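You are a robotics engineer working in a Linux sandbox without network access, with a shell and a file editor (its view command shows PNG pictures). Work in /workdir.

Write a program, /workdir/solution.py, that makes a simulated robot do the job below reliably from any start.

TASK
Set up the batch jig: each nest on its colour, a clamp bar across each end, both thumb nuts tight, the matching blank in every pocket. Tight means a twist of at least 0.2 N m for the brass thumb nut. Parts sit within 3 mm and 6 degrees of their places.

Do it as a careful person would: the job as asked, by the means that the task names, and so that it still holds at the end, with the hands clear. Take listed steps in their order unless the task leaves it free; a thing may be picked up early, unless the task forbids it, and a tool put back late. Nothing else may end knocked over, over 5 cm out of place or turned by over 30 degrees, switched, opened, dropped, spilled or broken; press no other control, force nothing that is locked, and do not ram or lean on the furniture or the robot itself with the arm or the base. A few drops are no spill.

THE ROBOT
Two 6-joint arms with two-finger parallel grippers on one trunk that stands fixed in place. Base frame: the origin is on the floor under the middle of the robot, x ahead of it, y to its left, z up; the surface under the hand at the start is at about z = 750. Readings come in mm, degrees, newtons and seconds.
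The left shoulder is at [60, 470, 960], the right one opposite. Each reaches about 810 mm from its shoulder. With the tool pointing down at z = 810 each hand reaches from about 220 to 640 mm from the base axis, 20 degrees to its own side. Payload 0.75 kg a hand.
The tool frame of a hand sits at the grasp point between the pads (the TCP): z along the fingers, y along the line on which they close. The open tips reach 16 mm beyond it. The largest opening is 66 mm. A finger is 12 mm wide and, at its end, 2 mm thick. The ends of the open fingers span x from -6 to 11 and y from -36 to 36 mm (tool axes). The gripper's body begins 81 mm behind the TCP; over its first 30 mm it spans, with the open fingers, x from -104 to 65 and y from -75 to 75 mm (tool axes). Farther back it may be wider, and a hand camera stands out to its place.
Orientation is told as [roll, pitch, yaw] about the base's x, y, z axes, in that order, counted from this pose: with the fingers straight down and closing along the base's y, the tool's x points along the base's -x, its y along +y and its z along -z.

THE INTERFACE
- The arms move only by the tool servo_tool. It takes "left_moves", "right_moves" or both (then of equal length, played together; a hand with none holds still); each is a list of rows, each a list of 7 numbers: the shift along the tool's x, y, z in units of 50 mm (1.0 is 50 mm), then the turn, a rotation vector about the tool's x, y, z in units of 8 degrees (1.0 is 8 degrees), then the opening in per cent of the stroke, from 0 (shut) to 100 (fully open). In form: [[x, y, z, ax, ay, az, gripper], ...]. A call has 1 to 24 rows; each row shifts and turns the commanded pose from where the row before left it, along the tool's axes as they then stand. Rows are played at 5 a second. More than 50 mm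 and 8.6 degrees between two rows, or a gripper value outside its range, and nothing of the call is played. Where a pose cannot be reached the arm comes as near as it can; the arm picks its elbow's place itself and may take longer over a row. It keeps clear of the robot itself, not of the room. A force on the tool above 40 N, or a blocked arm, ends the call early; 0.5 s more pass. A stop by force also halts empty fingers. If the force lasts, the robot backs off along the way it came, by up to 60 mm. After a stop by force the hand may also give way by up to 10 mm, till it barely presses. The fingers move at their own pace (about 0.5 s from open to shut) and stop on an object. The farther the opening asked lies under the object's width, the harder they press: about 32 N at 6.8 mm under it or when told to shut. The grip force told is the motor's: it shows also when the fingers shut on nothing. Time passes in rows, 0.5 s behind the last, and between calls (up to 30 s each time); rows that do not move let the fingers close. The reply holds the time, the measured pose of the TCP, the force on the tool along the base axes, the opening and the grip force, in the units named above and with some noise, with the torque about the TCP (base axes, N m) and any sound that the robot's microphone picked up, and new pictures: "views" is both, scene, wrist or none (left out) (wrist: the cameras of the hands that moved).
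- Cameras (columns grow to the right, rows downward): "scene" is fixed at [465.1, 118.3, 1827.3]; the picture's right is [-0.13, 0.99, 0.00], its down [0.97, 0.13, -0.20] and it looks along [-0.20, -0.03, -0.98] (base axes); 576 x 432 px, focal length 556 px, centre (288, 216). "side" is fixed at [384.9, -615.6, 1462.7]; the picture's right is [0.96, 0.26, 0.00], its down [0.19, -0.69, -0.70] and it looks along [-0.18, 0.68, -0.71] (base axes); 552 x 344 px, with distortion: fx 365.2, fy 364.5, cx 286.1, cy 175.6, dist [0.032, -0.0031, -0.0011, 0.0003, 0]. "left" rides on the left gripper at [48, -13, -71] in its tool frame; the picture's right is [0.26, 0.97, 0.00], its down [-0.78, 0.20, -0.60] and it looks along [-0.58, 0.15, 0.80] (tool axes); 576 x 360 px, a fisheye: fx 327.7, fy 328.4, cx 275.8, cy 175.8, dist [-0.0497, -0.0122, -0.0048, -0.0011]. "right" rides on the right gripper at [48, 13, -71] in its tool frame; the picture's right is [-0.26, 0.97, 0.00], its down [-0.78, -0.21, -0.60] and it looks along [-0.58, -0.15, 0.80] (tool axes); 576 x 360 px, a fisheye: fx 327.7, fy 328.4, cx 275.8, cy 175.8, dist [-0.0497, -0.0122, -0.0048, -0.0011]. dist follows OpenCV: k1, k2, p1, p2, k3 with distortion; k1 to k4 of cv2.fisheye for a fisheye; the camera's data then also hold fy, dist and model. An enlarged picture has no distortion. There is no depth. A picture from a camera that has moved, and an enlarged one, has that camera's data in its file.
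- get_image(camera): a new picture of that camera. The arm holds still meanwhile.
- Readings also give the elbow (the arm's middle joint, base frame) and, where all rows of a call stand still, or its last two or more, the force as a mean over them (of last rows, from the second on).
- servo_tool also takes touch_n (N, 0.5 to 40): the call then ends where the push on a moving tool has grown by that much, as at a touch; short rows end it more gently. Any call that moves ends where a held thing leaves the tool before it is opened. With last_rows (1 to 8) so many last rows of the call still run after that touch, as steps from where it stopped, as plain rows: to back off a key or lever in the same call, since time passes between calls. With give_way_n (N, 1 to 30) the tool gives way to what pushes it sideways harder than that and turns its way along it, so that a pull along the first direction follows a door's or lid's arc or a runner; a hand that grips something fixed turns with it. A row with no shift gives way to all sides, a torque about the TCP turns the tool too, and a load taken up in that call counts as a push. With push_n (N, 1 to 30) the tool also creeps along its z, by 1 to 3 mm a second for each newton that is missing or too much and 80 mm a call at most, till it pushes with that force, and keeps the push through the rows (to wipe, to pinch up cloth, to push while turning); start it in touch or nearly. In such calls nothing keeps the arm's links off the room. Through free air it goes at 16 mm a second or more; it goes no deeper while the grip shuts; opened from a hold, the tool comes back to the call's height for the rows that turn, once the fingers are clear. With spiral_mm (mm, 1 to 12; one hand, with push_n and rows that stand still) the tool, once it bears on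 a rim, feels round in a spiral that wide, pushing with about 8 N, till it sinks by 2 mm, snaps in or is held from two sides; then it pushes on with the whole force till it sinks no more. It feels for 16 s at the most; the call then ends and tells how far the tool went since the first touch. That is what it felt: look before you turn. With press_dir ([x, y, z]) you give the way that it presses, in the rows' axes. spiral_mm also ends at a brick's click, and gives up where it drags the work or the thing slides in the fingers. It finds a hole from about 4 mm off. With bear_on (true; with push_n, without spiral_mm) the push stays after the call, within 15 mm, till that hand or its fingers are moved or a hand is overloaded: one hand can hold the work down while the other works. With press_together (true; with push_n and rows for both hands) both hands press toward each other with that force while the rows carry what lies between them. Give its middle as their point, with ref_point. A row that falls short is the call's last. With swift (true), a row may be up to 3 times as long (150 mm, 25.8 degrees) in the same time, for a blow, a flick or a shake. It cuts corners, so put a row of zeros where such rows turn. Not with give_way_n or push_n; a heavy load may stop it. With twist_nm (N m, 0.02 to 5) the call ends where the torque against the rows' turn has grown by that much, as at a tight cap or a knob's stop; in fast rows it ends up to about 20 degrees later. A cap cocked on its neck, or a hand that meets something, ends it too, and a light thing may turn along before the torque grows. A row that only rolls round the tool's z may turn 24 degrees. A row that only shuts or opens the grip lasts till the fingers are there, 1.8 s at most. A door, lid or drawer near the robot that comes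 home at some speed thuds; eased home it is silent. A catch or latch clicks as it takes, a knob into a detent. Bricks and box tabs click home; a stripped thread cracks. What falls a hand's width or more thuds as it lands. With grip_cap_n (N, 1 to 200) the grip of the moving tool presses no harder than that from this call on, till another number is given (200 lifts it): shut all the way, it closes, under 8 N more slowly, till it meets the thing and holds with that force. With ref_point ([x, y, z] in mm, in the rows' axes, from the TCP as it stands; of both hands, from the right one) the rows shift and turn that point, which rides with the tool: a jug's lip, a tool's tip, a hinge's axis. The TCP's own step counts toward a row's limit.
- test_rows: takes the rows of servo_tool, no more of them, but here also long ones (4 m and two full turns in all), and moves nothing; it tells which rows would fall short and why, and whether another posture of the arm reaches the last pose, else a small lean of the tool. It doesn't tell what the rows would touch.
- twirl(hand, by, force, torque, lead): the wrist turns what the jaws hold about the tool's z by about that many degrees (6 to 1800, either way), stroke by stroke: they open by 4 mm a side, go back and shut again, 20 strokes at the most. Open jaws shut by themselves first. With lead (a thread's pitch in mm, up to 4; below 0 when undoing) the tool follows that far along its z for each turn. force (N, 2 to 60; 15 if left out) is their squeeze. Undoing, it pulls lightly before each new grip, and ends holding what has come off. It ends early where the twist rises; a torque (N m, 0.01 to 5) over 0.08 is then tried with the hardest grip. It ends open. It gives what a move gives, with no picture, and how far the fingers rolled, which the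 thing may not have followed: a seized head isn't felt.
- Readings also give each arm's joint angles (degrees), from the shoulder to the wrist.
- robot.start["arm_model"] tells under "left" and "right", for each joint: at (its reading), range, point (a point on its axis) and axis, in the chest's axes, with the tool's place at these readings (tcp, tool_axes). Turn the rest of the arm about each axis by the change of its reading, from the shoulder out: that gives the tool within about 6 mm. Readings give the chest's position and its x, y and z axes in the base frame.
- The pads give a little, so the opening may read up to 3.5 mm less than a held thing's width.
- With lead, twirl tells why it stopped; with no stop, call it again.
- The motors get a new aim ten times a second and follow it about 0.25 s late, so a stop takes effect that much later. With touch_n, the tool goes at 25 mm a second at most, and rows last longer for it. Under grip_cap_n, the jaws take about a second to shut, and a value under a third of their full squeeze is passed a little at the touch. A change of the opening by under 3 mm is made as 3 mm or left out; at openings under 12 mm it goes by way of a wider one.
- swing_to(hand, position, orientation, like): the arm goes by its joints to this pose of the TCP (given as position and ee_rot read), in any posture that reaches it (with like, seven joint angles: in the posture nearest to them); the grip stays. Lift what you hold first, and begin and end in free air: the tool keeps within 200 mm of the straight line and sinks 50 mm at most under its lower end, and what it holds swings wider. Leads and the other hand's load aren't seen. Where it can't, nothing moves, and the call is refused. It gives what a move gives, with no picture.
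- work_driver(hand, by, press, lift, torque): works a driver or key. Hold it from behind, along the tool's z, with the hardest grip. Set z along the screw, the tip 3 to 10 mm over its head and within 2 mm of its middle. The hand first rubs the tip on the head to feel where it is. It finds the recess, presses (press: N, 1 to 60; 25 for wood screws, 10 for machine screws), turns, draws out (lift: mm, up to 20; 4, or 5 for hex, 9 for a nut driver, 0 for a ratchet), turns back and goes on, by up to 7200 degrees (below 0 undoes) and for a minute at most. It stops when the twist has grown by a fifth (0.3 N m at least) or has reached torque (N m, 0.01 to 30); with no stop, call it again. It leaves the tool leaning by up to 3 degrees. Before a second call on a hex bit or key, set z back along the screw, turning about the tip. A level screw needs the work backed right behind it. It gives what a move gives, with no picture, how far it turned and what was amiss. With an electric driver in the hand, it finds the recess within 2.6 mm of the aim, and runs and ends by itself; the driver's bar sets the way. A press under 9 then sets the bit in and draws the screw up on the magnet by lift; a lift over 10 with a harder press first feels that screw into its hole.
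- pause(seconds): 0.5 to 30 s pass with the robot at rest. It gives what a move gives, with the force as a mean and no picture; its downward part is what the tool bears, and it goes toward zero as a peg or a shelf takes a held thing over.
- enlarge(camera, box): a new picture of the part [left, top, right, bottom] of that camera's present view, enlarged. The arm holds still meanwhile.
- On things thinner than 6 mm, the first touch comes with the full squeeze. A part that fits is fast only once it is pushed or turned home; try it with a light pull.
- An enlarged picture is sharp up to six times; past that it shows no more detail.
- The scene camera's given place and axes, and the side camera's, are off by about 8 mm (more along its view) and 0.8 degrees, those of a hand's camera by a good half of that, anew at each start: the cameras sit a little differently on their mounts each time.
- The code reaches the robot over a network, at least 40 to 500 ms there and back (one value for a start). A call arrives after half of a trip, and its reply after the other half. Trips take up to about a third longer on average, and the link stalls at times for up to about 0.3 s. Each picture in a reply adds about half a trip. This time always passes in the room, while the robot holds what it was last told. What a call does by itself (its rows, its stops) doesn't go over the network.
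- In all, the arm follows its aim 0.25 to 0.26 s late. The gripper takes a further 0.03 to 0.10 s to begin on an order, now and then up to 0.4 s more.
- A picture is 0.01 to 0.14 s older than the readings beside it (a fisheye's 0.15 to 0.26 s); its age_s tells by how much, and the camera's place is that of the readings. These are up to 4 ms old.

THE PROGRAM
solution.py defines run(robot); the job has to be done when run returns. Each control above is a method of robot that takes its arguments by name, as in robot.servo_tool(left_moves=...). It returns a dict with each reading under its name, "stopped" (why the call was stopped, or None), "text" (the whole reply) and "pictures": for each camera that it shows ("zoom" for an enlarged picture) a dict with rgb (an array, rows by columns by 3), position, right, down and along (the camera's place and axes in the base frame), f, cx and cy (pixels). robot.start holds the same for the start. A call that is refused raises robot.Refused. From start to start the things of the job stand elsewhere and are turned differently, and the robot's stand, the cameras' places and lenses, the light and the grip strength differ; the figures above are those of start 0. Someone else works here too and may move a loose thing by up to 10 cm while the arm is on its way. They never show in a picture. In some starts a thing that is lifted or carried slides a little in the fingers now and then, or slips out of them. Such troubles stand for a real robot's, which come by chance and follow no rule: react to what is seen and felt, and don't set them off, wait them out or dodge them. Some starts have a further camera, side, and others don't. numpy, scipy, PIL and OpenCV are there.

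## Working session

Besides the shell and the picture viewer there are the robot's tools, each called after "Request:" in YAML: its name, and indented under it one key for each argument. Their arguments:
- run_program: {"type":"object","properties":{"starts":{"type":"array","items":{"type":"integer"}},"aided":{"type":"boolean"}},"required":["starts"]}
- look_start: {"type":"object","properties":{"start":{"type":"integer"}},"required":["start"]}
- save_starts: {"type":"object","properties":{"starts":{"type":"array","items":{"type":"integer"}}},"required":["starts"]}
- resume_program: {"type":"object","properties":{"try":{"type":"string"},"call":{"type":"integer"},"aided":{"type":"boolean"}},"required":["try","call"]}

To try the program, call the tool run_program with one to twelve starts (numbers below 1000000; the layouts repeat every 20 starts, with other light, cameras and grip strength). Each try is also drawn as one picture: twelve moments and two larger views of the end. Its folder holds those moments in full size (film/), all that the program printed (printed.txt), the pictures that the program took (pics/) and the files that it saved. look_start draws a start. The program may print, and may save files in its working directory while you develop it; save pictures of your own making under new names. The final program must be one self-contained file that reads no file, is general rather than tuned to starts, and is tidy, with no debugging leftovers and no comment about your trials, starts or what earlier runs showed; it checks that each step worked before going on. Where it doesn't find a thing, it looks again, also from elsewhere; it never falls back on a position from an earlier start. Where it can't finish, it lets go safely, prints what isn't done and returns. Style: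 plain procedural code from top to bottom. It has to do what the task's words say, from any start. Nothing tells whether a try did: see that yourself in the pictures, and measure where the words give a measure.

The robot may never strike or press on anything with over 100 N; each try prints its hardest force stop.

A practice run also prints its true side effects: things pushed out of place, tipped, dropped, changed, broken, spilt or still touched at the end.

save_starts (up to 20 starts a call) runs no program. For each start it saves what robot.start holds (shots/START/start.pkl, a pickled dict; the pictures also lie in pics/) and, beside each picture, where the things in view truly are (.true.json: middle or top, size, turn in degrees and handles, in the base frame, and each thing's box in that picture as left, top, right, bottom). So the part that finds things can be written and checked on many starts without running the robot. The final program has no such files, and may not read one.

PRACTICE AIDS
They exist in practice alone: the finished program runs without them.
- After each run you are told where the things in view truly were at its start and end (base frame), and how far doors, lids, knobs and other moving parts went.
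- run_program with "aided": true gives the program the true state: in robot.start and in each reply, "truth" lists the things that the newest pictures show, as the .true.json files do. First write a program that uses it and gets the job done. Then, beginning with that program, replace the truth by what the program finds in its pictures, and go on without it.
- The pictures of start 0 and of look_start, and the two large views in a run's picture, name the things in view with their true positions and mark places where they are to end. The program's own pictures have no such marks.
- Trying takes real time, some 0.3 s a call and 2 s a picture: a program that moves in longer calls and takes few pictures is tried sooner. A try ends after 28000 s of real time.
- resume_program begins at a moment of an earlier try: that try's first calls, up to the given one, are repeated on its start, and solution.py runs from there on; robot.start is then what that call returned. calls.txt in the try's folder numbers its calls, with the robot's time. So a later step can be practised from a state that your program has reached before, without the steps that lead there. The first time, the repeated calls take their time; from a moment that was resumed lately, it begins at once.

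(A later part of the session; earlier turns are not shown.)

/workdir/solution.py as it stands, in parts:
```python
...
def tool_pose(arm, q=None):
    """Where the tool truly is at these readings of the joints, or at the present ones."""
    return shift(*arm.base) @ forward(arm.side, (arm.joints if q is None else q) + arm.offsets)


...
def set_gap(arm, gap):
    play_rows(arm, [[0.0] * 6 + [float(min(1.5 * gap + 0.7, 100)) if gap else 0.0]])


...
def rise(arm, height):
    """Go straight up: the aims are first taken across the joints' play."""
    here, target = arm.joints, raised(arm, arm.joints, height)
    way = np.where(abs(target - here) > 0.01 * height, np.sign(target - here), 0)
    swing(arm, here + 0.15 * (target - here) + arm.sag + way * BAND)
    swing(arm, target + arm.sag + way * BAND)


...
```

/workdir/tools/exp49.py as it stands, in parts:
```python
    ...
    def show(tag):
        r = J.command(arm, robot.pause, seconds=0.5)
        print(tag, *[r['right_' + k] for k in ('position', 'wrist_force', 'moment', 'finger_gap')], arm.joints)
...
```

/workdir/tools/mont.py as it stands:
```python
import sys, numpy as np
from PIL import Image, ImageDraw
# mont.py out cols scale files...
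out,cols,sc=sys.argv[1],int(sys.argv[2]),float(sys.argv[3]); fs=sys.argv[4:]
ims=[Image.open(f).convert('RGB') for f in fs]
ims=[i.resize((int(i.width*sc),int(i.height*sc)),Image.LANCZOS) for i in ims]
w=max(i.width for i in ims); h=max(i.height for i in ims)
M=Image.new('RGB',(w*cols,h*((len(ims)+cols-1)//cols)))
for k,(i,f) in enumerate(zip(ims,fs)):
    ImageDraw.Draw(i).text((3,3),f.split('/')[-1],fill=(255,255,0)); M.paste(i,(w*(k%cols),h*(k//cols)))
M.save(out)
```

View /workdir/view/a.png

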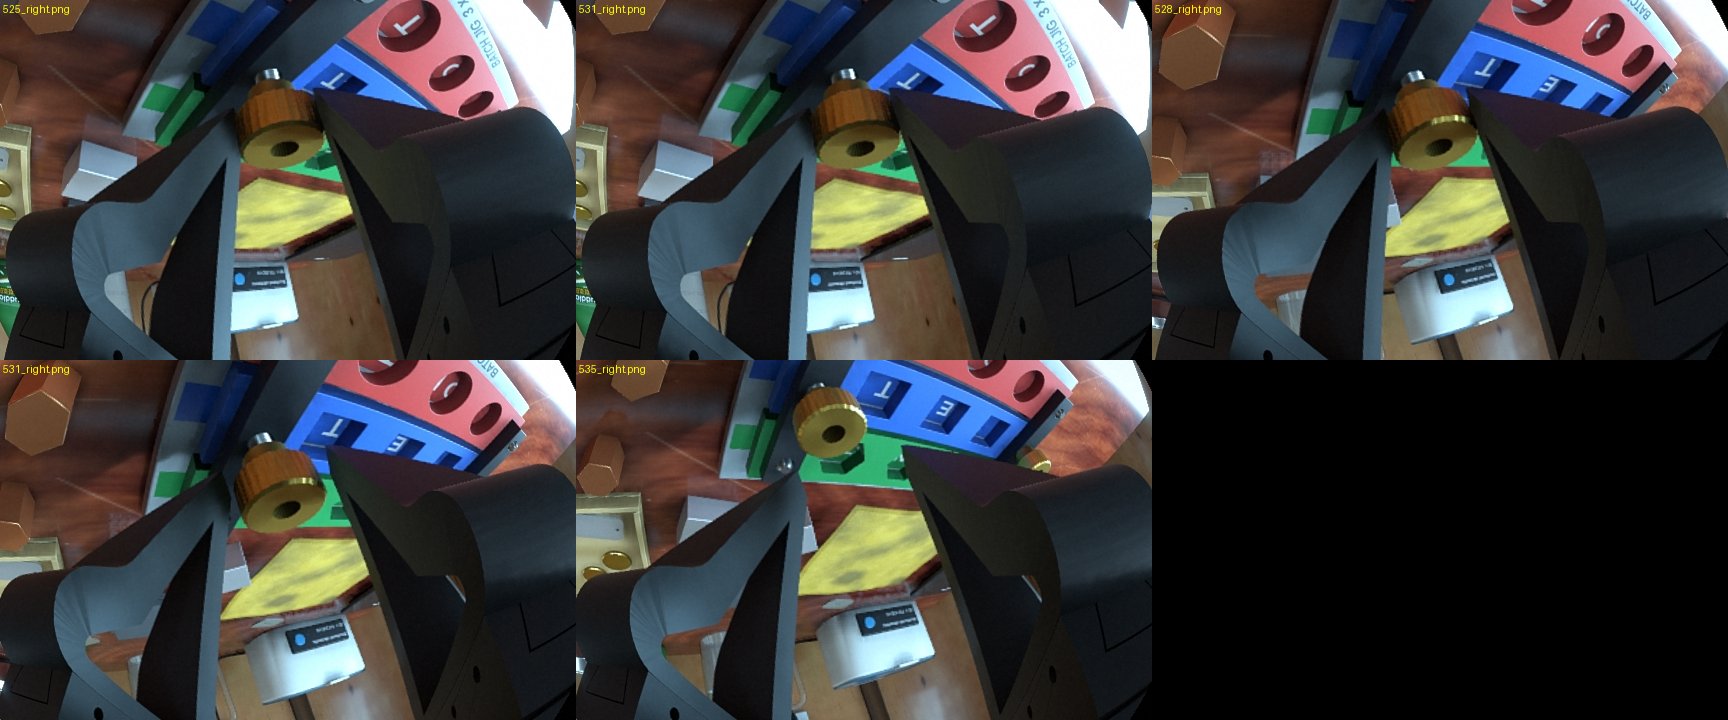

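```bash
cd /workdir; cat > tools/exp49_steps.txt <<'EOF'
print('at', *[robot.start['right_' + k] for k in ('position', 'ee_rot', 'wrist_force', 'moment', 'finger_gap')], arm.joints); pic()
J.set_gap(arm, arm.gap + 7); print(J.tool_pose(arm)[:3, 3], arm.gap); pic()
J.rise(arm, 42); show('up'); pic()
EOF
printf "import sys\nsys.path.insert(0, '/workdir/tools')\nfrom exp49 import run\n" > solution.py
```

```text
(no output)
```

Request:
resume_program:
  try: "048_start916"
  call: 477
  aided: false

```text
start 916: the program ran to its end; ended at 657 s after 7 calls; force stops 0; side effects: none; picture: runs/051_start916/film.png
truly, at the start (base frame, mm): jig plate middle [440.0, 190.0, 771.0], turned -90.0 degrees; red nest middle [414.0, 429.0, 755.0], turned 7.0 degrees; brass seal middle [389.0, -10.0, 762.0], turned -2.0 degrees; brass seal middle [372.0, -75.0, 762.0], turned -53.0 degrees; brass seal middle [323.0, 139.0, 762.0], turned 24.0 degrees; blue nest middle [427.0, 513.0, 755.0], turned -3.0 degrees; aluminium cube middle [312.0, -54.0, 762.0], turned 134.0 degrees; aluminium cube middle [309.0, 206.0, 762.0], turned -32.0 degrees; aluminium cube middle [369.0, -213.0, 762.0], turned 135.0 degrees; green nest middle [438.0, 343.0, 755.0], turned 2.0 degrees; copper hexagon middle [508.0, 1.0, 762.0], turned -165.0 degrees; copper hexagon middle [294.0, -1.0, 762.0], turned 136.0 degrees; copper hexagon middle [444.0, 27.0, 762.0], turned 110.0 degrees; clamp bar middle [473.0, -97.0, 755.0], turned -110.0 degrees; clamp bar middle [510.0, -288.0, 755.0], turned -102.0 degrees; brass thumb nut middle [294.0, -143.0, 760.0], turned 178.0 degrees
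truly, at the end (base frame, mm): jig plate middle [440.0, 190.0, 771.0], turned -90.0 degrees; red nest middle [394.0, 190.0, 769.0], turned -90.0 degrees; brass seal middle [389.0, -10.0, 762.0], turned -2.0 degrees; brass seal middle [372.0, -75.0, 762.0], turned -53.0 degrees; brass seal middle [323.0, 139.0, 762.0], turned 24.0 degrees; blue nest middle [440.0, 190.0, 769.0], turned -90.0 degrees; aluminium cube middle [309.0, 206.0, 762.0], turned -32.0 degrees; aluminium cube middle [369.0, -213.0, 762.0], turned 135.0 degrees; green nest middle [485.0, 189.0, 769.0], turned -90.0 degrees; copper hexagon middle [508.0, 1.0, 762.0], turned -165.0 degrees; copper hexagon middle [294.0, -1.0, 762.0], turned 136.0 degrees; copper hexagon middle [444.0, 27.0, 762.0], turned 110.0 degrees; clamp bar middle [439.0, 106.0, 779.0], turned 0.0 degrees; clamp bar middle [440.0, 274.0, 779.0], turned -180.0 degrees; brass thumb nut middle [440.0, 274.0, 794.0], turned 91.0 degrees; brass thumb nut middle [440.0, 106.0, 802.0], turned 25.0 degrees
at [434.1, 102.9, 818.9] [12.6, -28.3, 32.7] [-0.2, -1.1, -6.2] [-0.21, -0.35, 0.06] 25.5 [56.7 60.1 42.8  0.9 46.3 20.3]
[433.9 102.8 819. ] 32.5
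up [433.1, 101.5, 853.1] [0.1, 0.7, -1.6] [0.05, -0.03, 0.02] 32.5 [56.7 58.1 40.   0.9 52.1 21.1]
```

```bash
cd /workdir; cp dev/jig_047.py solution.py; python tools/mont.py view/a.png 3 1 $(ls runs/051_start916/pics/*right.png | tail -3)
```

```text
(no output)
```

View /workdir/view/a.png

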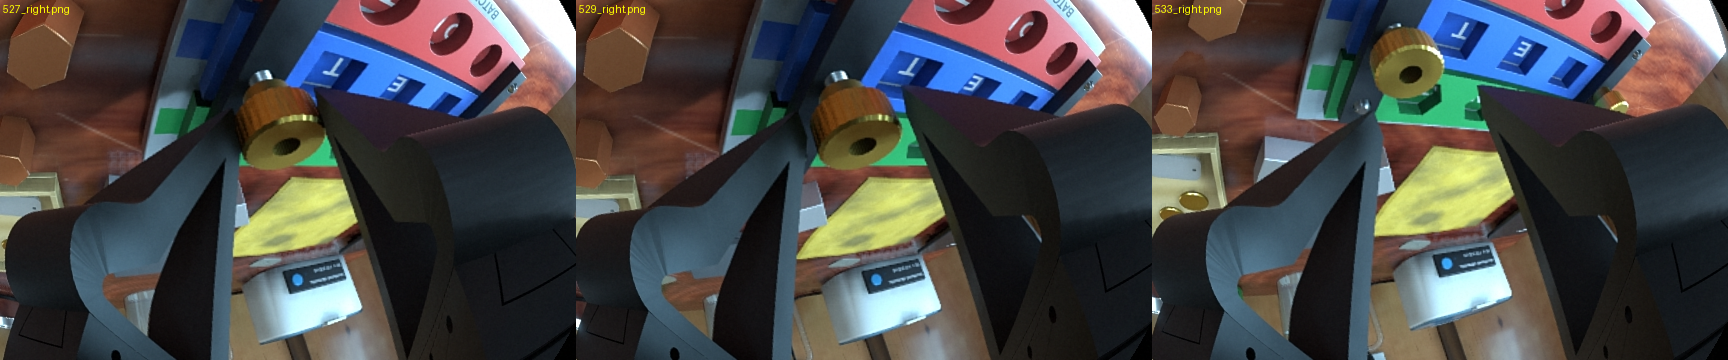

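```bash
cd /workdir; cat > tools/exp49_steps.txt <<'EOF'
print('at', *[robot.start['right_' + k] for k in ('position', 'ee_rot', 'wrist_force', 'moment', 'finger_gap')], arm.joints); pic(); show('later'); pic()
EOF
printf "import sys\nsys.path.insert(0, '/workdir/tools')\nfrom exp49 import run\n" > solution.py
```

```text
(no output)
```

Request:
resume_program:
  try: "048_start916"
  call: 479
  aided: false

```text
start 916: the program ran to its end; ended at 656 s after 3 calls; force stops 0; side effects: none; picture: runs/052_start916/film.png
truly, at the start (base frame, mm): jig plate middle [440.0, 190.0, 771.0], turned -90.0 degrees; red nest middle [414.0, 429.0, 755.0], turned 7.0 degrees; brass seal middle [389.0, -10.0, 762.0], turned -2.0 degrees; brass seal middle [372.0, -75.0, 762.0], turned -53.0 degrees; brass seal middle [323.0, 139.0, 762.0], turned 24.0 degrees; blue nest middle [427.0, 513.0, 755.0], turned -3.0 degrees; aluminium cube middle [312.0, -54.0, 762.0], turned 134.0 degrees; aluminium cube middle [309.0, 206.0, 762.0], turned -32.0 degrees; aluminium cube middle [369.0, -213.0, 762.0], turned 135.0 degrees; green nest middle [438.0, 343.0, 755.0], turned 2.0 degrees; copper hexagon middle [508.0, 1.0, 762.0], turned -165.0 degrees; copper hexagon middle [294.0, -1.0, 762.0], turned 136.0 degrees; copper hexagon middle [444.0, 27.0, 762.0], turned 110.0 degrees; clamp bar middle [473.0, -97.0, 755.0], turned -110.0 degrees; clamp bar middle [510.0, -288.0, 755.0], turned -102.0 degrees; brass thumb nut middle [294.0, -143.0, 760.0], turned 178.0 degrees
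truly, at the end (base frame, mm): jig plate middle [440.0, 190.0, 771.0], turned -90.0 degrees; red nest middle [394.0, 190.0, 769.0], turned -90.0 degrees; brass seal middle [389.0, -10.0, 762.0], turned -2.0 degrees; brass seal middle [372.0, -75.0, 762.0], turned -53.0 degrees; brass seal middle [323.0, 139.0, 762.0], turned 24.0 degrees; blue nest middle [440.0, 190.0, 769.0], turned -90.0 degrees; aluminium cube middle [309.0, 206.0, 762.0], turned -32.0 degrees; aluminium cube middle [369.0, -213.0, 762.0], turned 135.0 degrees; green nest middle [485.0, 189.0, 769.0], turned -90.0 degrees; copper hexagon middle [508.0, 1.0, 762.0], turned -165.0 degrees; copper hexagon middle [294.0, -1.0, 762.0], turned 136.0 degrees; copper hexagon middle [444.0, 27.0, 762.0], turned 110.0 degrees; clamp bar middle [439.0, 106.0, 779.0], turned 0.0 degrees; clamp bar middle [440.0, 274.0, 779.0], turned -180.0 degrees; brass thumb nut middle [440.0, 274.0, 794.0], turned 91.0 degrees; brass thumb nut middle [440.0, 106.0, 802.0], turned 25.0 degrees
at [434.3, 103.4, 824.9] [13.0, -27.8, 31.7] [-0.3, -1.4, -1.9] [0.01, -0.06, 0.03] 31.3 [56.7 60.1 41.6  0.9 47.8 21.3]
later [434.5, 103.9, 826.6] [-0.2, -0.6, -0.7] [0.02, -0.05, 0.01] 31.3 [56.7 60.1 41.4  0.9 47.9 21.4]
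```

Request:
resume_program:
  try: "048_start916"
  call: 480
  aided: false

```text
start 916: the program ran to its end; ended at 657 s after 3 calls; force stops 0; side effects: none; picture: runs/053_start916/film.png
truly, at the start (base frame, mm): jig plate middle [440.0, 190.0, 771.0], turned -90.0 degrees; red nest middle [414.0, 429.0, 755.0], turned 7.0 degrees; brass seal middle [389.0, -10.0, 762.0], turned -2.0 degrees; brass seal middle [372.0, -75.0, 762.0], turned -53.0 degrees; brass seal middle [323.0, 139.0, 762.0], turned 24.0 degrees; blue nest middle [427.0, 513.0, 755.0], turned -3.0 degrees; aluminium cube middle [312.0, -54.0, 762.0], turned 134.0 degrees; aluminium cube middle [309.0, 206.0, 762.0], turned -32.0 degrees; aluminium cube middle [369.0, -213.0, 762.0], turned 135.0 degrees; green nest middle [438.0, 343.0, 755.0], turned 2.0 degrees; copper hexagon middle [508.0, 1.0, 762.0], turned -165.0 degrees; copper hexagon middle [294.0, -1.0, 762.0], turned 136.0 degrees; copper hexagon middle [444.0, 27.0, 762.0], turned 110.0 degrees; clamp bar middle [473.0, -97.0, 755.0], turned -110.0 degrees; clamp bar middle [510.0, -288.0, 755.0], turned -102.0 degrees; brass thumb nut middle [294.0, -143.0, 760.0], turned 178.0 degrees
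truly, at the end (base frame, mm): jig plate middle [440.0, 190.0, 771.0], turned -90.0 degrees; red nest middle [394.0, 190.0, 769.0], turned -90.0 degrees; brass seal middle [389.0, -10.0, 762.0], turned -2.0 degrees; brass seal middle [372.0, -75.0, 762.0], turned -53.0 degrees; brass seal middle [323.0, 139.0, 762.0], turned 24.0 degrees; blue nest middle [440.0, 190.0, 769.0], turned -90.0 degrees; aluminium cube middle [309.0, 206.0, 762.0], turned -32.0 degrees; aluminium cube middle [369.0, -213.0, 762.0], turned 135.0 degrees; green nest middle [485.0, 189.0, 769.0], turned -90.0 degrees; copper hexagon middle [508.0, 1.0, 762.0], turned -165.0 degrees; copper hexagon middle [294.0, -1.0, 762.0], turned 136.0 degrees; copper hexagon middle [444.0, 27.0, 762.0], turned 110.0 degrees; clamp bar middle [439.0, 106.0, 779.0], turned 0.0 degrees; clamp bar middle [440.0, 274.0, 779.0], turned -180.0 degrees; brass thumb nut middle [440.0, 274.0, 794.0], turned 91.0 degrees; brass thumb nut middle [440.0, 106.0, 802.0], turned 25.0 degrees
at [434.3, 103.6, 860.8] [13.1, -27.8, 31.6] [0.1, -0.8, -2.1] [0.01, -0.05, 0.02] 31.3 [56.7 57.9 39.   0.9 52.6 21.4]
later [435.6, 105.2, 866.2] [3.3, 4.5, -1.2] [0.01, -0.02, 0.04] 31.3 [56.7 57.4 39.3  0.8 51.8 21.6]
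```

```bash
cd /workdir; cp dev/jig_047.py solution.py; python tools/mont.py view/a.png 2 1 $(ls runs/052_start916/pics/*right.png | tail -2) $(ls runs/053_start916/pics/*right.png | tail -2)
```

```text
(no output)
```

View /workdir/view/a.png

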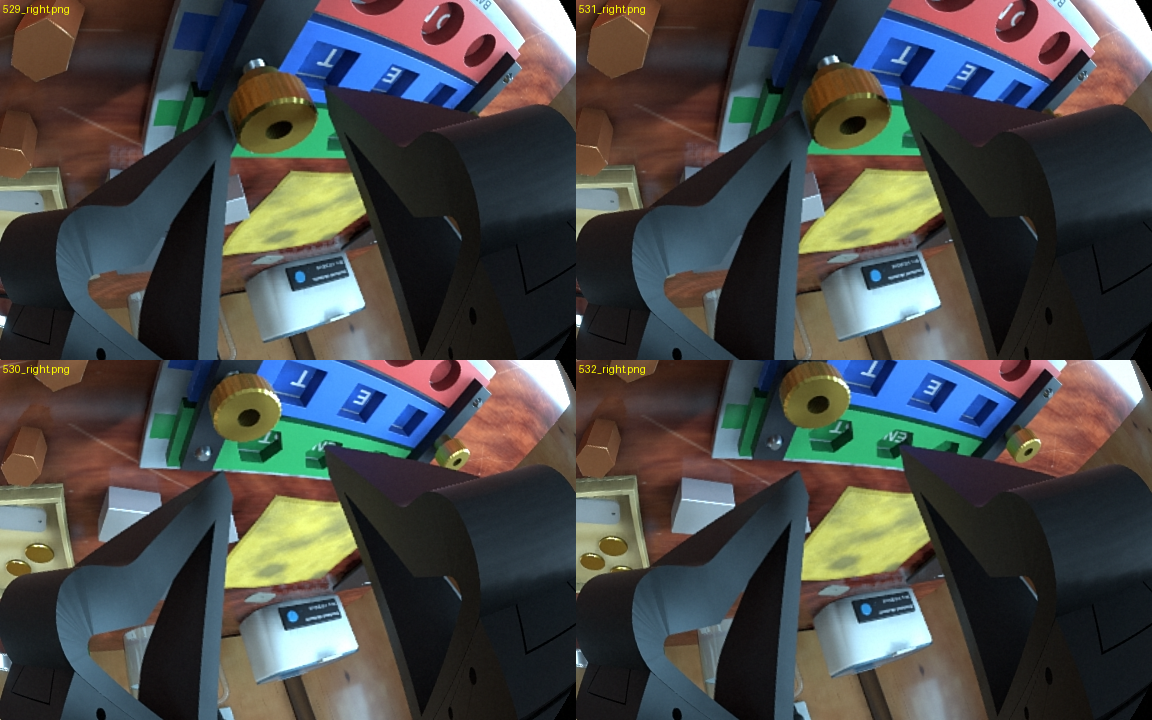

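```bash
cd /workdir && cmp solution.py dev/jig_047.py && echo same && wc -l solution.py && ls src && grep -n "let_go(arm, 6)\|45 - \|0.7 \*\|moves" src/*.py | head -30
```

```text
same
1873 solution.py
a_head.py
b_shapes.py
c_vision.py
d_arms.py
e_calibrate.py
f_survey.py
g_plan.py
h_handle.py
i_seat.py
j_job.py
src/d_arms.py:110:    return command(arm, arm.robot.servo_tool, views='none', **options, **{arm.name + '_moves': rows})['stopped']
src/g_plan.py:106:    moves = [Record(cost=start[key].cost + care * (there.cost + min(abs(there.lean) / 32, 1.3) ** 2
src/g_plan.py:109:    return min(moves, key=lambda move: move.cost, default=Record(cost=np.inf))
src/i_seat.py:106:    swing(arm, rolled(arm, arm.joints + arm.sag, min(roll + 45 - 0.7 * abs(lean), 171)))
src/i_seat.py:128:    let_go(arm, 6)
src/j_job.py:14:        world.moves += 1
src/j_job.py:15:        if world.moves > 70:
src/j_job.py:96:                   handled=set(), vacated=[], misled=[], moves=0, doubt=0, dice=np.random.default_rng(0))
```

```bash
cd /workdir && cat src/i_seat.py && cat src/j_job.py
```

```text
# ---------------------------------------------------------------- seating

def sight_jig(world, view):
    seen = find_jig(world, view, 0)
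    if seen.share < 0.6:
        seen = max(seen, find_jig(world, view, 20), key=lambda f: f.share)
    if seen.share < 0.45:
        raise Trouble('the jig is not where it was')
    move_jig(world, seen.pose)


def seat_pose(world, view, seat):
    """Where the seat is by this picture. A pocket goes with its nest, which has some play."""
    sight_jig(world, view)
    pose = world.jig.pose @ seat.pose
    if seat.name not in BLANKS:
        return pose
    nest = next(s for s in world.seats if 'nest' in s.name and abs(s.pose[1, 3] - seat.pose[1, 3]) < 1)
    drawn = world.jig.pose @ nest.pose
    seen = fit(view, bodies(nest.name, drawn), drawn, (0.6, 0.6, 0.3, 0.1, 0.1, 0.4), assembly(world, nest.part), 2)
    return seen.pose @ inv(drawn) @ pose


def aim(world, arm, seat, like):
    """The tool's pose that has the held part in its seat, by a new picture."""
    view = hand_view(arm)
    measure_hold(world, arm, view)
    return nearest_alike(seat.name, seat_pose(world, past_hand(arm, view), seat), like) @ inv(arm.hold)


def sideways(arm, tool):
    """How far the held part's corners are from lying straight over their places."""
    corners = KINDS[arm.held.name].solids[0].corners
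    foot = corners[corners[:, 2] <= corners[:, 2].min()]
    return norm((apply(tool_pose(arm) @ arm.hold, foot) - apply(tool @ arm.hold, foot))[:, :2], axis=1).max()


def line_up(world, arm, seat, like, nudge):
    """Bring the held part to just over its way in; gives the tool's pose in the seat."""
    tolerance, over = 0.7 if seat.name in BLANKS else 1.0, 8 if seat.name == 'nut' else 4.5
    tool = aim(world, arm, seat, like) @ nudge
    for attempt in range(4):
        if tool_pose(arm)[2, 3] < tool[2, 3] + seat.entry + 2:
            rise(arm, 12)
        approach(arm, shift(z=seat.entry + over) @ tool, 1.5 * tolerance)
        tool = aim(world, arm, seat, like) @ nudge
        if sideways(arm, tool) < tolerance * (1 + 0.3 * attempt):
            break
    return tool


def look_in_seat(world, arm, seat, part):
    view = past_hand(arm, hand_view(arm))
    seen = seat_sighting(view, seat, seat_pose(world, view, seat), assembly(world, part))
    if seen.score < 0.4 or not seen.seat:
        raise Trouble('the %s does not sit in its place' % part.name)
    return seen


def feel_for_pocket(arm, tool):
    """Rub a blank that has caught on the rim round till it sinks; gives the tool's new goal."""
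    play_rows(arm, [[0.0] * 7] * 3, push_n=4, spiral_mm=3, press_dir=(-tool_pose(arm)[2, :3]).tolist())
    return shift(*(tool_pose(arm) - tool)[:2, 3]) @ tool


def slide_home(arm, seat, tool, rest):
    """Lower the part step by step; tells whether it got down without catching."""
    steps = np.arange(seat.entry - 4, rest, -4 if seat.name in BLANKS else -8)
    return all(lower(arm, shift(z=z) @ tool) < 2.7 for z in steps) and lower(arm, shift(z=rest - 1.5) @ tool) < 5.2


def twist_home(arm):
    """A seal sits tight in its pocket: press it down while it is turned to and fro."""
    up = tool_pose(arm)[2, :3]
    rows = [[0, 0, 0, *(way * up / 2).tolist(), 0] for way in (1, 1, -1, -1, -1, -1, 1, 1) * 2]
    play_rows(arm, rows, push_n=14, press_dir=(-up).tolist(), ref_point=middle('seal', arm.hold).tolist())


def push_in(arm, seat, tool):
    """Bring a blank down its pocket; gives how high over the bottom it stays."""
    if not slide_home(arm, seat, tool, 0) and lower(arm, shift(z=2) @ tool) > 4.5:
        tool = feel_for_pocket(arm, tool)
        lower(arm, shift(z=2) @ tool)
    if seat.name == 'seal' and tool_pose(arm)[2, 3] < tool[2, 3] + 8.5:
        twist_home(arm)
    return lower(arm, shift(z=-1.5) @ shift(*(tool_pose(arm) - tool)[:2, 3]) @ tool) - 1.5


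def rolled(arm, q, roll):
    """The posture with the last joint at this angle, counted in the sense that tightens."""
    return np.r_[q[:5], roll * arm.side]


def start_nut(arm, seat, tool, lean):
    """Set the nut on the tip of its stud, turn it a little and try it with a light pull. Tells whether
    the thread has caught; it is then turned on, the less the more the hand leans."""
    lower(arm, shift(z=seat.entry + 2) @ tool)
    if lower(arm, shift(z=seat.entry - 3.5) @ tool) < 1:
        lower(arm, shift(z=seat.entry - 6.5) @ tool)
    roll = arm.aim[5] * arm.side
    swing(arm, rolled(arm, arm.aim, min(roll + 10, 171)))
    before = tool_pose(arm)[2, 3]
    rise(arm, 5)
    if tool_pose(arm)[2, 3] > before + 1.5:
        return False
    swing(arm, rolled(arm, arm.joints + arm.sag, min(roll + 45 - 0.7 * abs(lean), 171)))
    return True


def insert(world, stance, seat):
    """Put the held part in its seat; a nut is started on the tip of its stud."""
    arm, part, rest = stance.arm, stance.arm.held, release_height(world, seat)
    travel(world, arm, raised(arm, stance.joints, HOVER + seat.entry - rest - 6))
    for x, y in ((0, 0), (0, 0), (0.6, 0.3), (-0.6, -0.3)):
        tool = line_up(world, arm, seat, stance.pose, shift(x, y))
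        if part.name == 'nut':
            entered = start_nut(arm, seat, tool, stance.lean)
        elif part.name in BLANKS:
            high = push_in(arm, seat, tool)
            entered = high < (7 if part.name == 'seal' else 5)
        else:
            entered = slide_home(arm, seat, tool, rest)
        if entered:
            break
        rise(arm, seat.entry + 10 + tool[2, 3] - tool_pose(arm)[2, 3])
    else:
        raise Trouble('the %s does not go into its place' % part.name)
    let_go(arm, 6)
    seen = look_in_seat(world, arm, seat, part)
    take_seat(world, part, seat)
    if part.name == 'seal':
        seat.done = high < 1.2 and sits_flat(seen)


def sits_flat(seen):
    return seen.lie[2, 3] < 4.5 and tilt(seen.lie) < 2.8


def hover_over(world, seat, opening, leans):
    """Bring the hand that has to lean least over a part on the jig; gives its stance."""
    options = stances(world, seat.name, seat.part.pose, grip_keys(seat.name, leans), opening, [seat.part])
    if not options:
        raise Trouble('no hand reaches the %s on the jig' % seat.name)
    stance = min(options.values(), key=lambda option: option.cost + abs(option.lean) / 4)
    park_arms(world, but=stance.arm)
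    set_gap(stance.arm, stance.gap)
    travel(world, stance.arm, raised(stance.arm, stance.joints, HOVER))
    return stance


def press_seal(world, seat):
    """Take a seal that may stand high or askew in its pocket anew, and twist it home."""
    stance = hover_over(world, seat, 9, LEANS)
    arm = stance.arm
    seen = look_in_seat(world, arm, seat, seat.part)
    for _ in range(3):
        pocket = nearest_alike('seal', seen.pose @ inv(seen.lie), stance.pose)
        tool = shift(z=max(seen.lie[2, 3], 0) + 1) @ pocket @ stance.grip
        approach(arm, shift(z=16) @ tool, 1.3)
        if lower(arm, tool) > 4:
            raise Trouble('something is in the way of the fingers at the seal')
        set_gap(arm, 0)
        arm.hold = inv(stance.grip)
        twist_home(arm)
        set_gap(arm, stance.gap)
        rise(arm, HOVER)
        seen = look_in_seat(world, arm, seat, seat.part)
        if sits_flat(seen):
            break
    if seen.lie[2, 3] > 6 or tilt(seen.lie) > 5.5:
        raise Trouble('the seal does not go home')
    seat.done = True


# ---------------------------------------------------------------- tightening

PITCH = 1.25
TIGHT = 0.3    # N m as read, which includes the friction of the wrist


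def free_rolls(world, stance, nut):
    """The longest stretch through which the hand can roll on the nut."""
    arm, heights = stance.arm, height_map(world, 3, [nut])
    points, runs = hand_points(KINDS['nut'].width + SPARE), [[]]
    for roll in range(-160, 161, 10):
        tool = shift(z=-7) @ tool_pose(arm, rolled(arm, stance.joints, roll))
        if abs(tool[2, 1]) < 0.2 and headroom(heights, apply(tool, points)) > 0:
            runs[-1].append(roll)
        else:
            runs.append([])
    longest = max(runs, key=len)
    if len(longest) < 4:
        raise Trouble('there is no room to turn the nut')
    return longest[0], longest[-1]


def take_nut(arm, goal, roll):
    """Open, roll back, come onto the nut again if the hand has strayed, and shut."""
    set_gap(arm, KINDS['nut'].width + SPARE)
    swing(arm, rolled(arm, arm.joints + arm.sag, roll))
    if norm((tool_pose(arm) - tool_pose(arm, goal))[:3, 3] * [1, 1, 0.7]) > 1.8:
        approach(arm, tool_pose(arm, rolled(arm, goal, roll)))
        swing(arm, arm.joints + arm.sag)
    set_gap(arm, 0)
    if not grips(arm, KINDS['nut'].width):
        raise Trouble('the fingers missed the nut on its stud')


def twist(arm):
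    return -arm.moment @ tool_pose(arm)[:3, 2]


def wrench(arm):
    """Turn on in small steps, till the twist is well over TIGHT or the pads slip; gives the hardest."""
    start, twists = arm.aim, [0.0]
    while (len(twists) < 12 and sum(t > TIGHT for t in twists) < 4 and max(twists) < 1.5 * TIGHT
           and grips(arm, KINDS['nut'].width)):
        swing(arm, rolled(arm, start, start[5] * arm.side + 3.5 * len(twists)))
        twists.append(twist(arm))
    return max(twists)


def tighten(world, seat):
    """Run the nut down stroke by stroke, then twist it tight. A hand that has to lean to reach
    the nut rubs on it as it rolls, so more twist is needed to tell that the nut is down."""
    nut, stance = seat.part, hover_over(world, seat, SPARE, range(-21, 22, 3))
    arm, (first, last) = stance.arm, free_rolls(world, stance, nut)
    height = np.clip(look_in_seat(world, arm, seat, nut).lie[2, 3], 0, seat.entry)
    home = nearest_alike('nut', world.jig.pose @ seat.pose, stance.pose) @ stance.grip
    count, snug = int(np.ceil((last - first) / 13.4)), 0.15 + abs(stance.lean) / 150
    turned, twists = 0.0, [0.0]
    while twists[-1] < TIGHT and sum(t > 0.8 * TIGHT for t in twists) < 3:
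        if turned > 10 * 360 or len(twists) > 12:
            raise Trouble('the nut does not get tight')
        goal = posture(arm, shift(z=max(height - PITCH * turned / 360, 0)) @ home, stance.joints)
        if twists[-1] < 0.15:
            take_nut(arm, goal, first)
            stopped = play_rows(arm, [[0, 0, 0, 0, 0, (last - first) / count / 8, 0]] * count, twist_nm=snug)
            turned += arm.joints[5] * arm.side - first
            if not stopped and twist(arm) < snug + 0.05:
                continue
        take_nut(arm, goal, (first + last) / 2 - 15)
        twists.append(wrench(arm))
    set_gap(arm, KINDS['nut'].width + SPARE)
    rise(arm, HOVER)
    travel(world, arm, raised(arm, stance.joints, HOVER))
    if look_in_seat(world, arm, seat, nut).lie[2, 3] > 4.7:
        raise Trouble('the nut binds before it is down on the bar')
    nut.pose, seat.done = world.jig.pose @ seat.pose, True


# ---------------------------------------------------------------- the job

def work(world):
    """Fill the seats in their order."""
    while not all(seat.done for seat in world.seats):
        move_jig(world, level(world.jig.pose, TABLE))
        waiting = [seat for seat in world.seats if not seat.done]
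        waiting = [seat for seat in waiting if seat.stage == waiting[0].stage]
        begun = [seat for seat in waiting if seat.part]
        if begun:
            (tighten if begun[0].name == 'nut' else press_seal)(world, begun[0])
            continue
        step = plan(world, waiting)
        world.moves += 1
        if world.moves > 70:
            raise Trouble('the parts do not get to their places')
        if not pick(world, step.part, step.move.start):
            continue
        if step.seat:
            insert(world, step.move.end, step.seat)
        else:
            put_down(world, step.move.end)


def inspect(world):
    """Look the filled jig over from above; a blank that does not show has to be found again."""
    spot = world.jig.pose[:3, 3]
    arm = min(world.arms, key=lambda arm: norm(shoulder(arm.side) - spot))
    doubted = [seat for seat in world.seats if seat.name in BLANKS]
    park_arms(world, but=arm)
    set_gap(arm, 70)
    for q in viewing_postures(world, arm, spot, 3):
        travel(world, arm, q, 45)
        view = past_hand(arm, hand_view(arm))
        sight_jig(world, view)
        seen = [seat_sighting(view, seat, seat.part.pose, assembly(world, seat.part)) for seat in doubted]
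        doubted = [seat for seat, f in zip(doubted, seen) if f.score < 0.4 or not f.seat]
        if not doubted:
            return
    for seat in doubted:
        seat.part.seat, seat.part, seat.done = None, None, False
    raise Trouble('the %s has left its pocket' % doubted[0].name)


def clear_hands(world):
    """Lift the hands away from whatever they were at, and note what has slipped from them."""
    for arm in world.arms:
        command(arm, world.robot.pause, seconds=0.5)
        low = tool_pose(arm)[2, 3] < TABLE + 90
        if arm.held and arm.gap < 3:
            arm.held.pose, arm.held = tool_pose(arm) @ arm.hold, None
        elif low and not arm.held and arm.gap < 30:
            set_gap(arm, arm.gap + 8)
        if low:
            rise(arm, HOVER)


def empty_hands(world):
    for arm in world.arms:
        if arm.held:
            set_aside(world, arm)


def tidy_up(world, *steps):
    for step in steps:
        try:
            step(world)
        except Trouble as reason:
            print('While tidying up:', reason)


def finish(world):
    """Work through the job. After a setback the hands are freed and the table is looked over
    again, with more doubt and other choices each time that it comes at the same step."""
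    setbacks = []
    while setbacks.count(sum(seat.done for seat in world.seats)) < 10 and len(setbacks) < 30:
        try:
            tidy_up(world, clear_hands, empty_hands, clear_hands)
            survey(world)
            empty_hands(world)
            work(world)
            inspect(world)
            break
        except Trouble as reason:
            print('Looking again:', reason)
            setbacks.append(sum(seat.done for seat in world.seats))
            world.doubt = min(0.3 * setbacks.count(setbacks[-1]), 1.5)
    tidy_up(world, clear_hands, empty_hands, park_arms)
    undone = [seat.name for seat in world.seats if not seat.done]
    print('Not done: ' + ', '.join(undone) if undone else 'The jig is set up.')


def run(robot):
    world = Record(robot=robot, arms=[make_arm(robot, 'left', -1), make_arm(robot, 'right', 1)],
                   jig=None, parts=[], seats=make_seats(), first_view=None, bounds=None, overhang=0,
                   handled=set(), vacated=[], misled=[], moves=0, doubt=0, dice=np.random.default_rng(0))
    finish(world)
```

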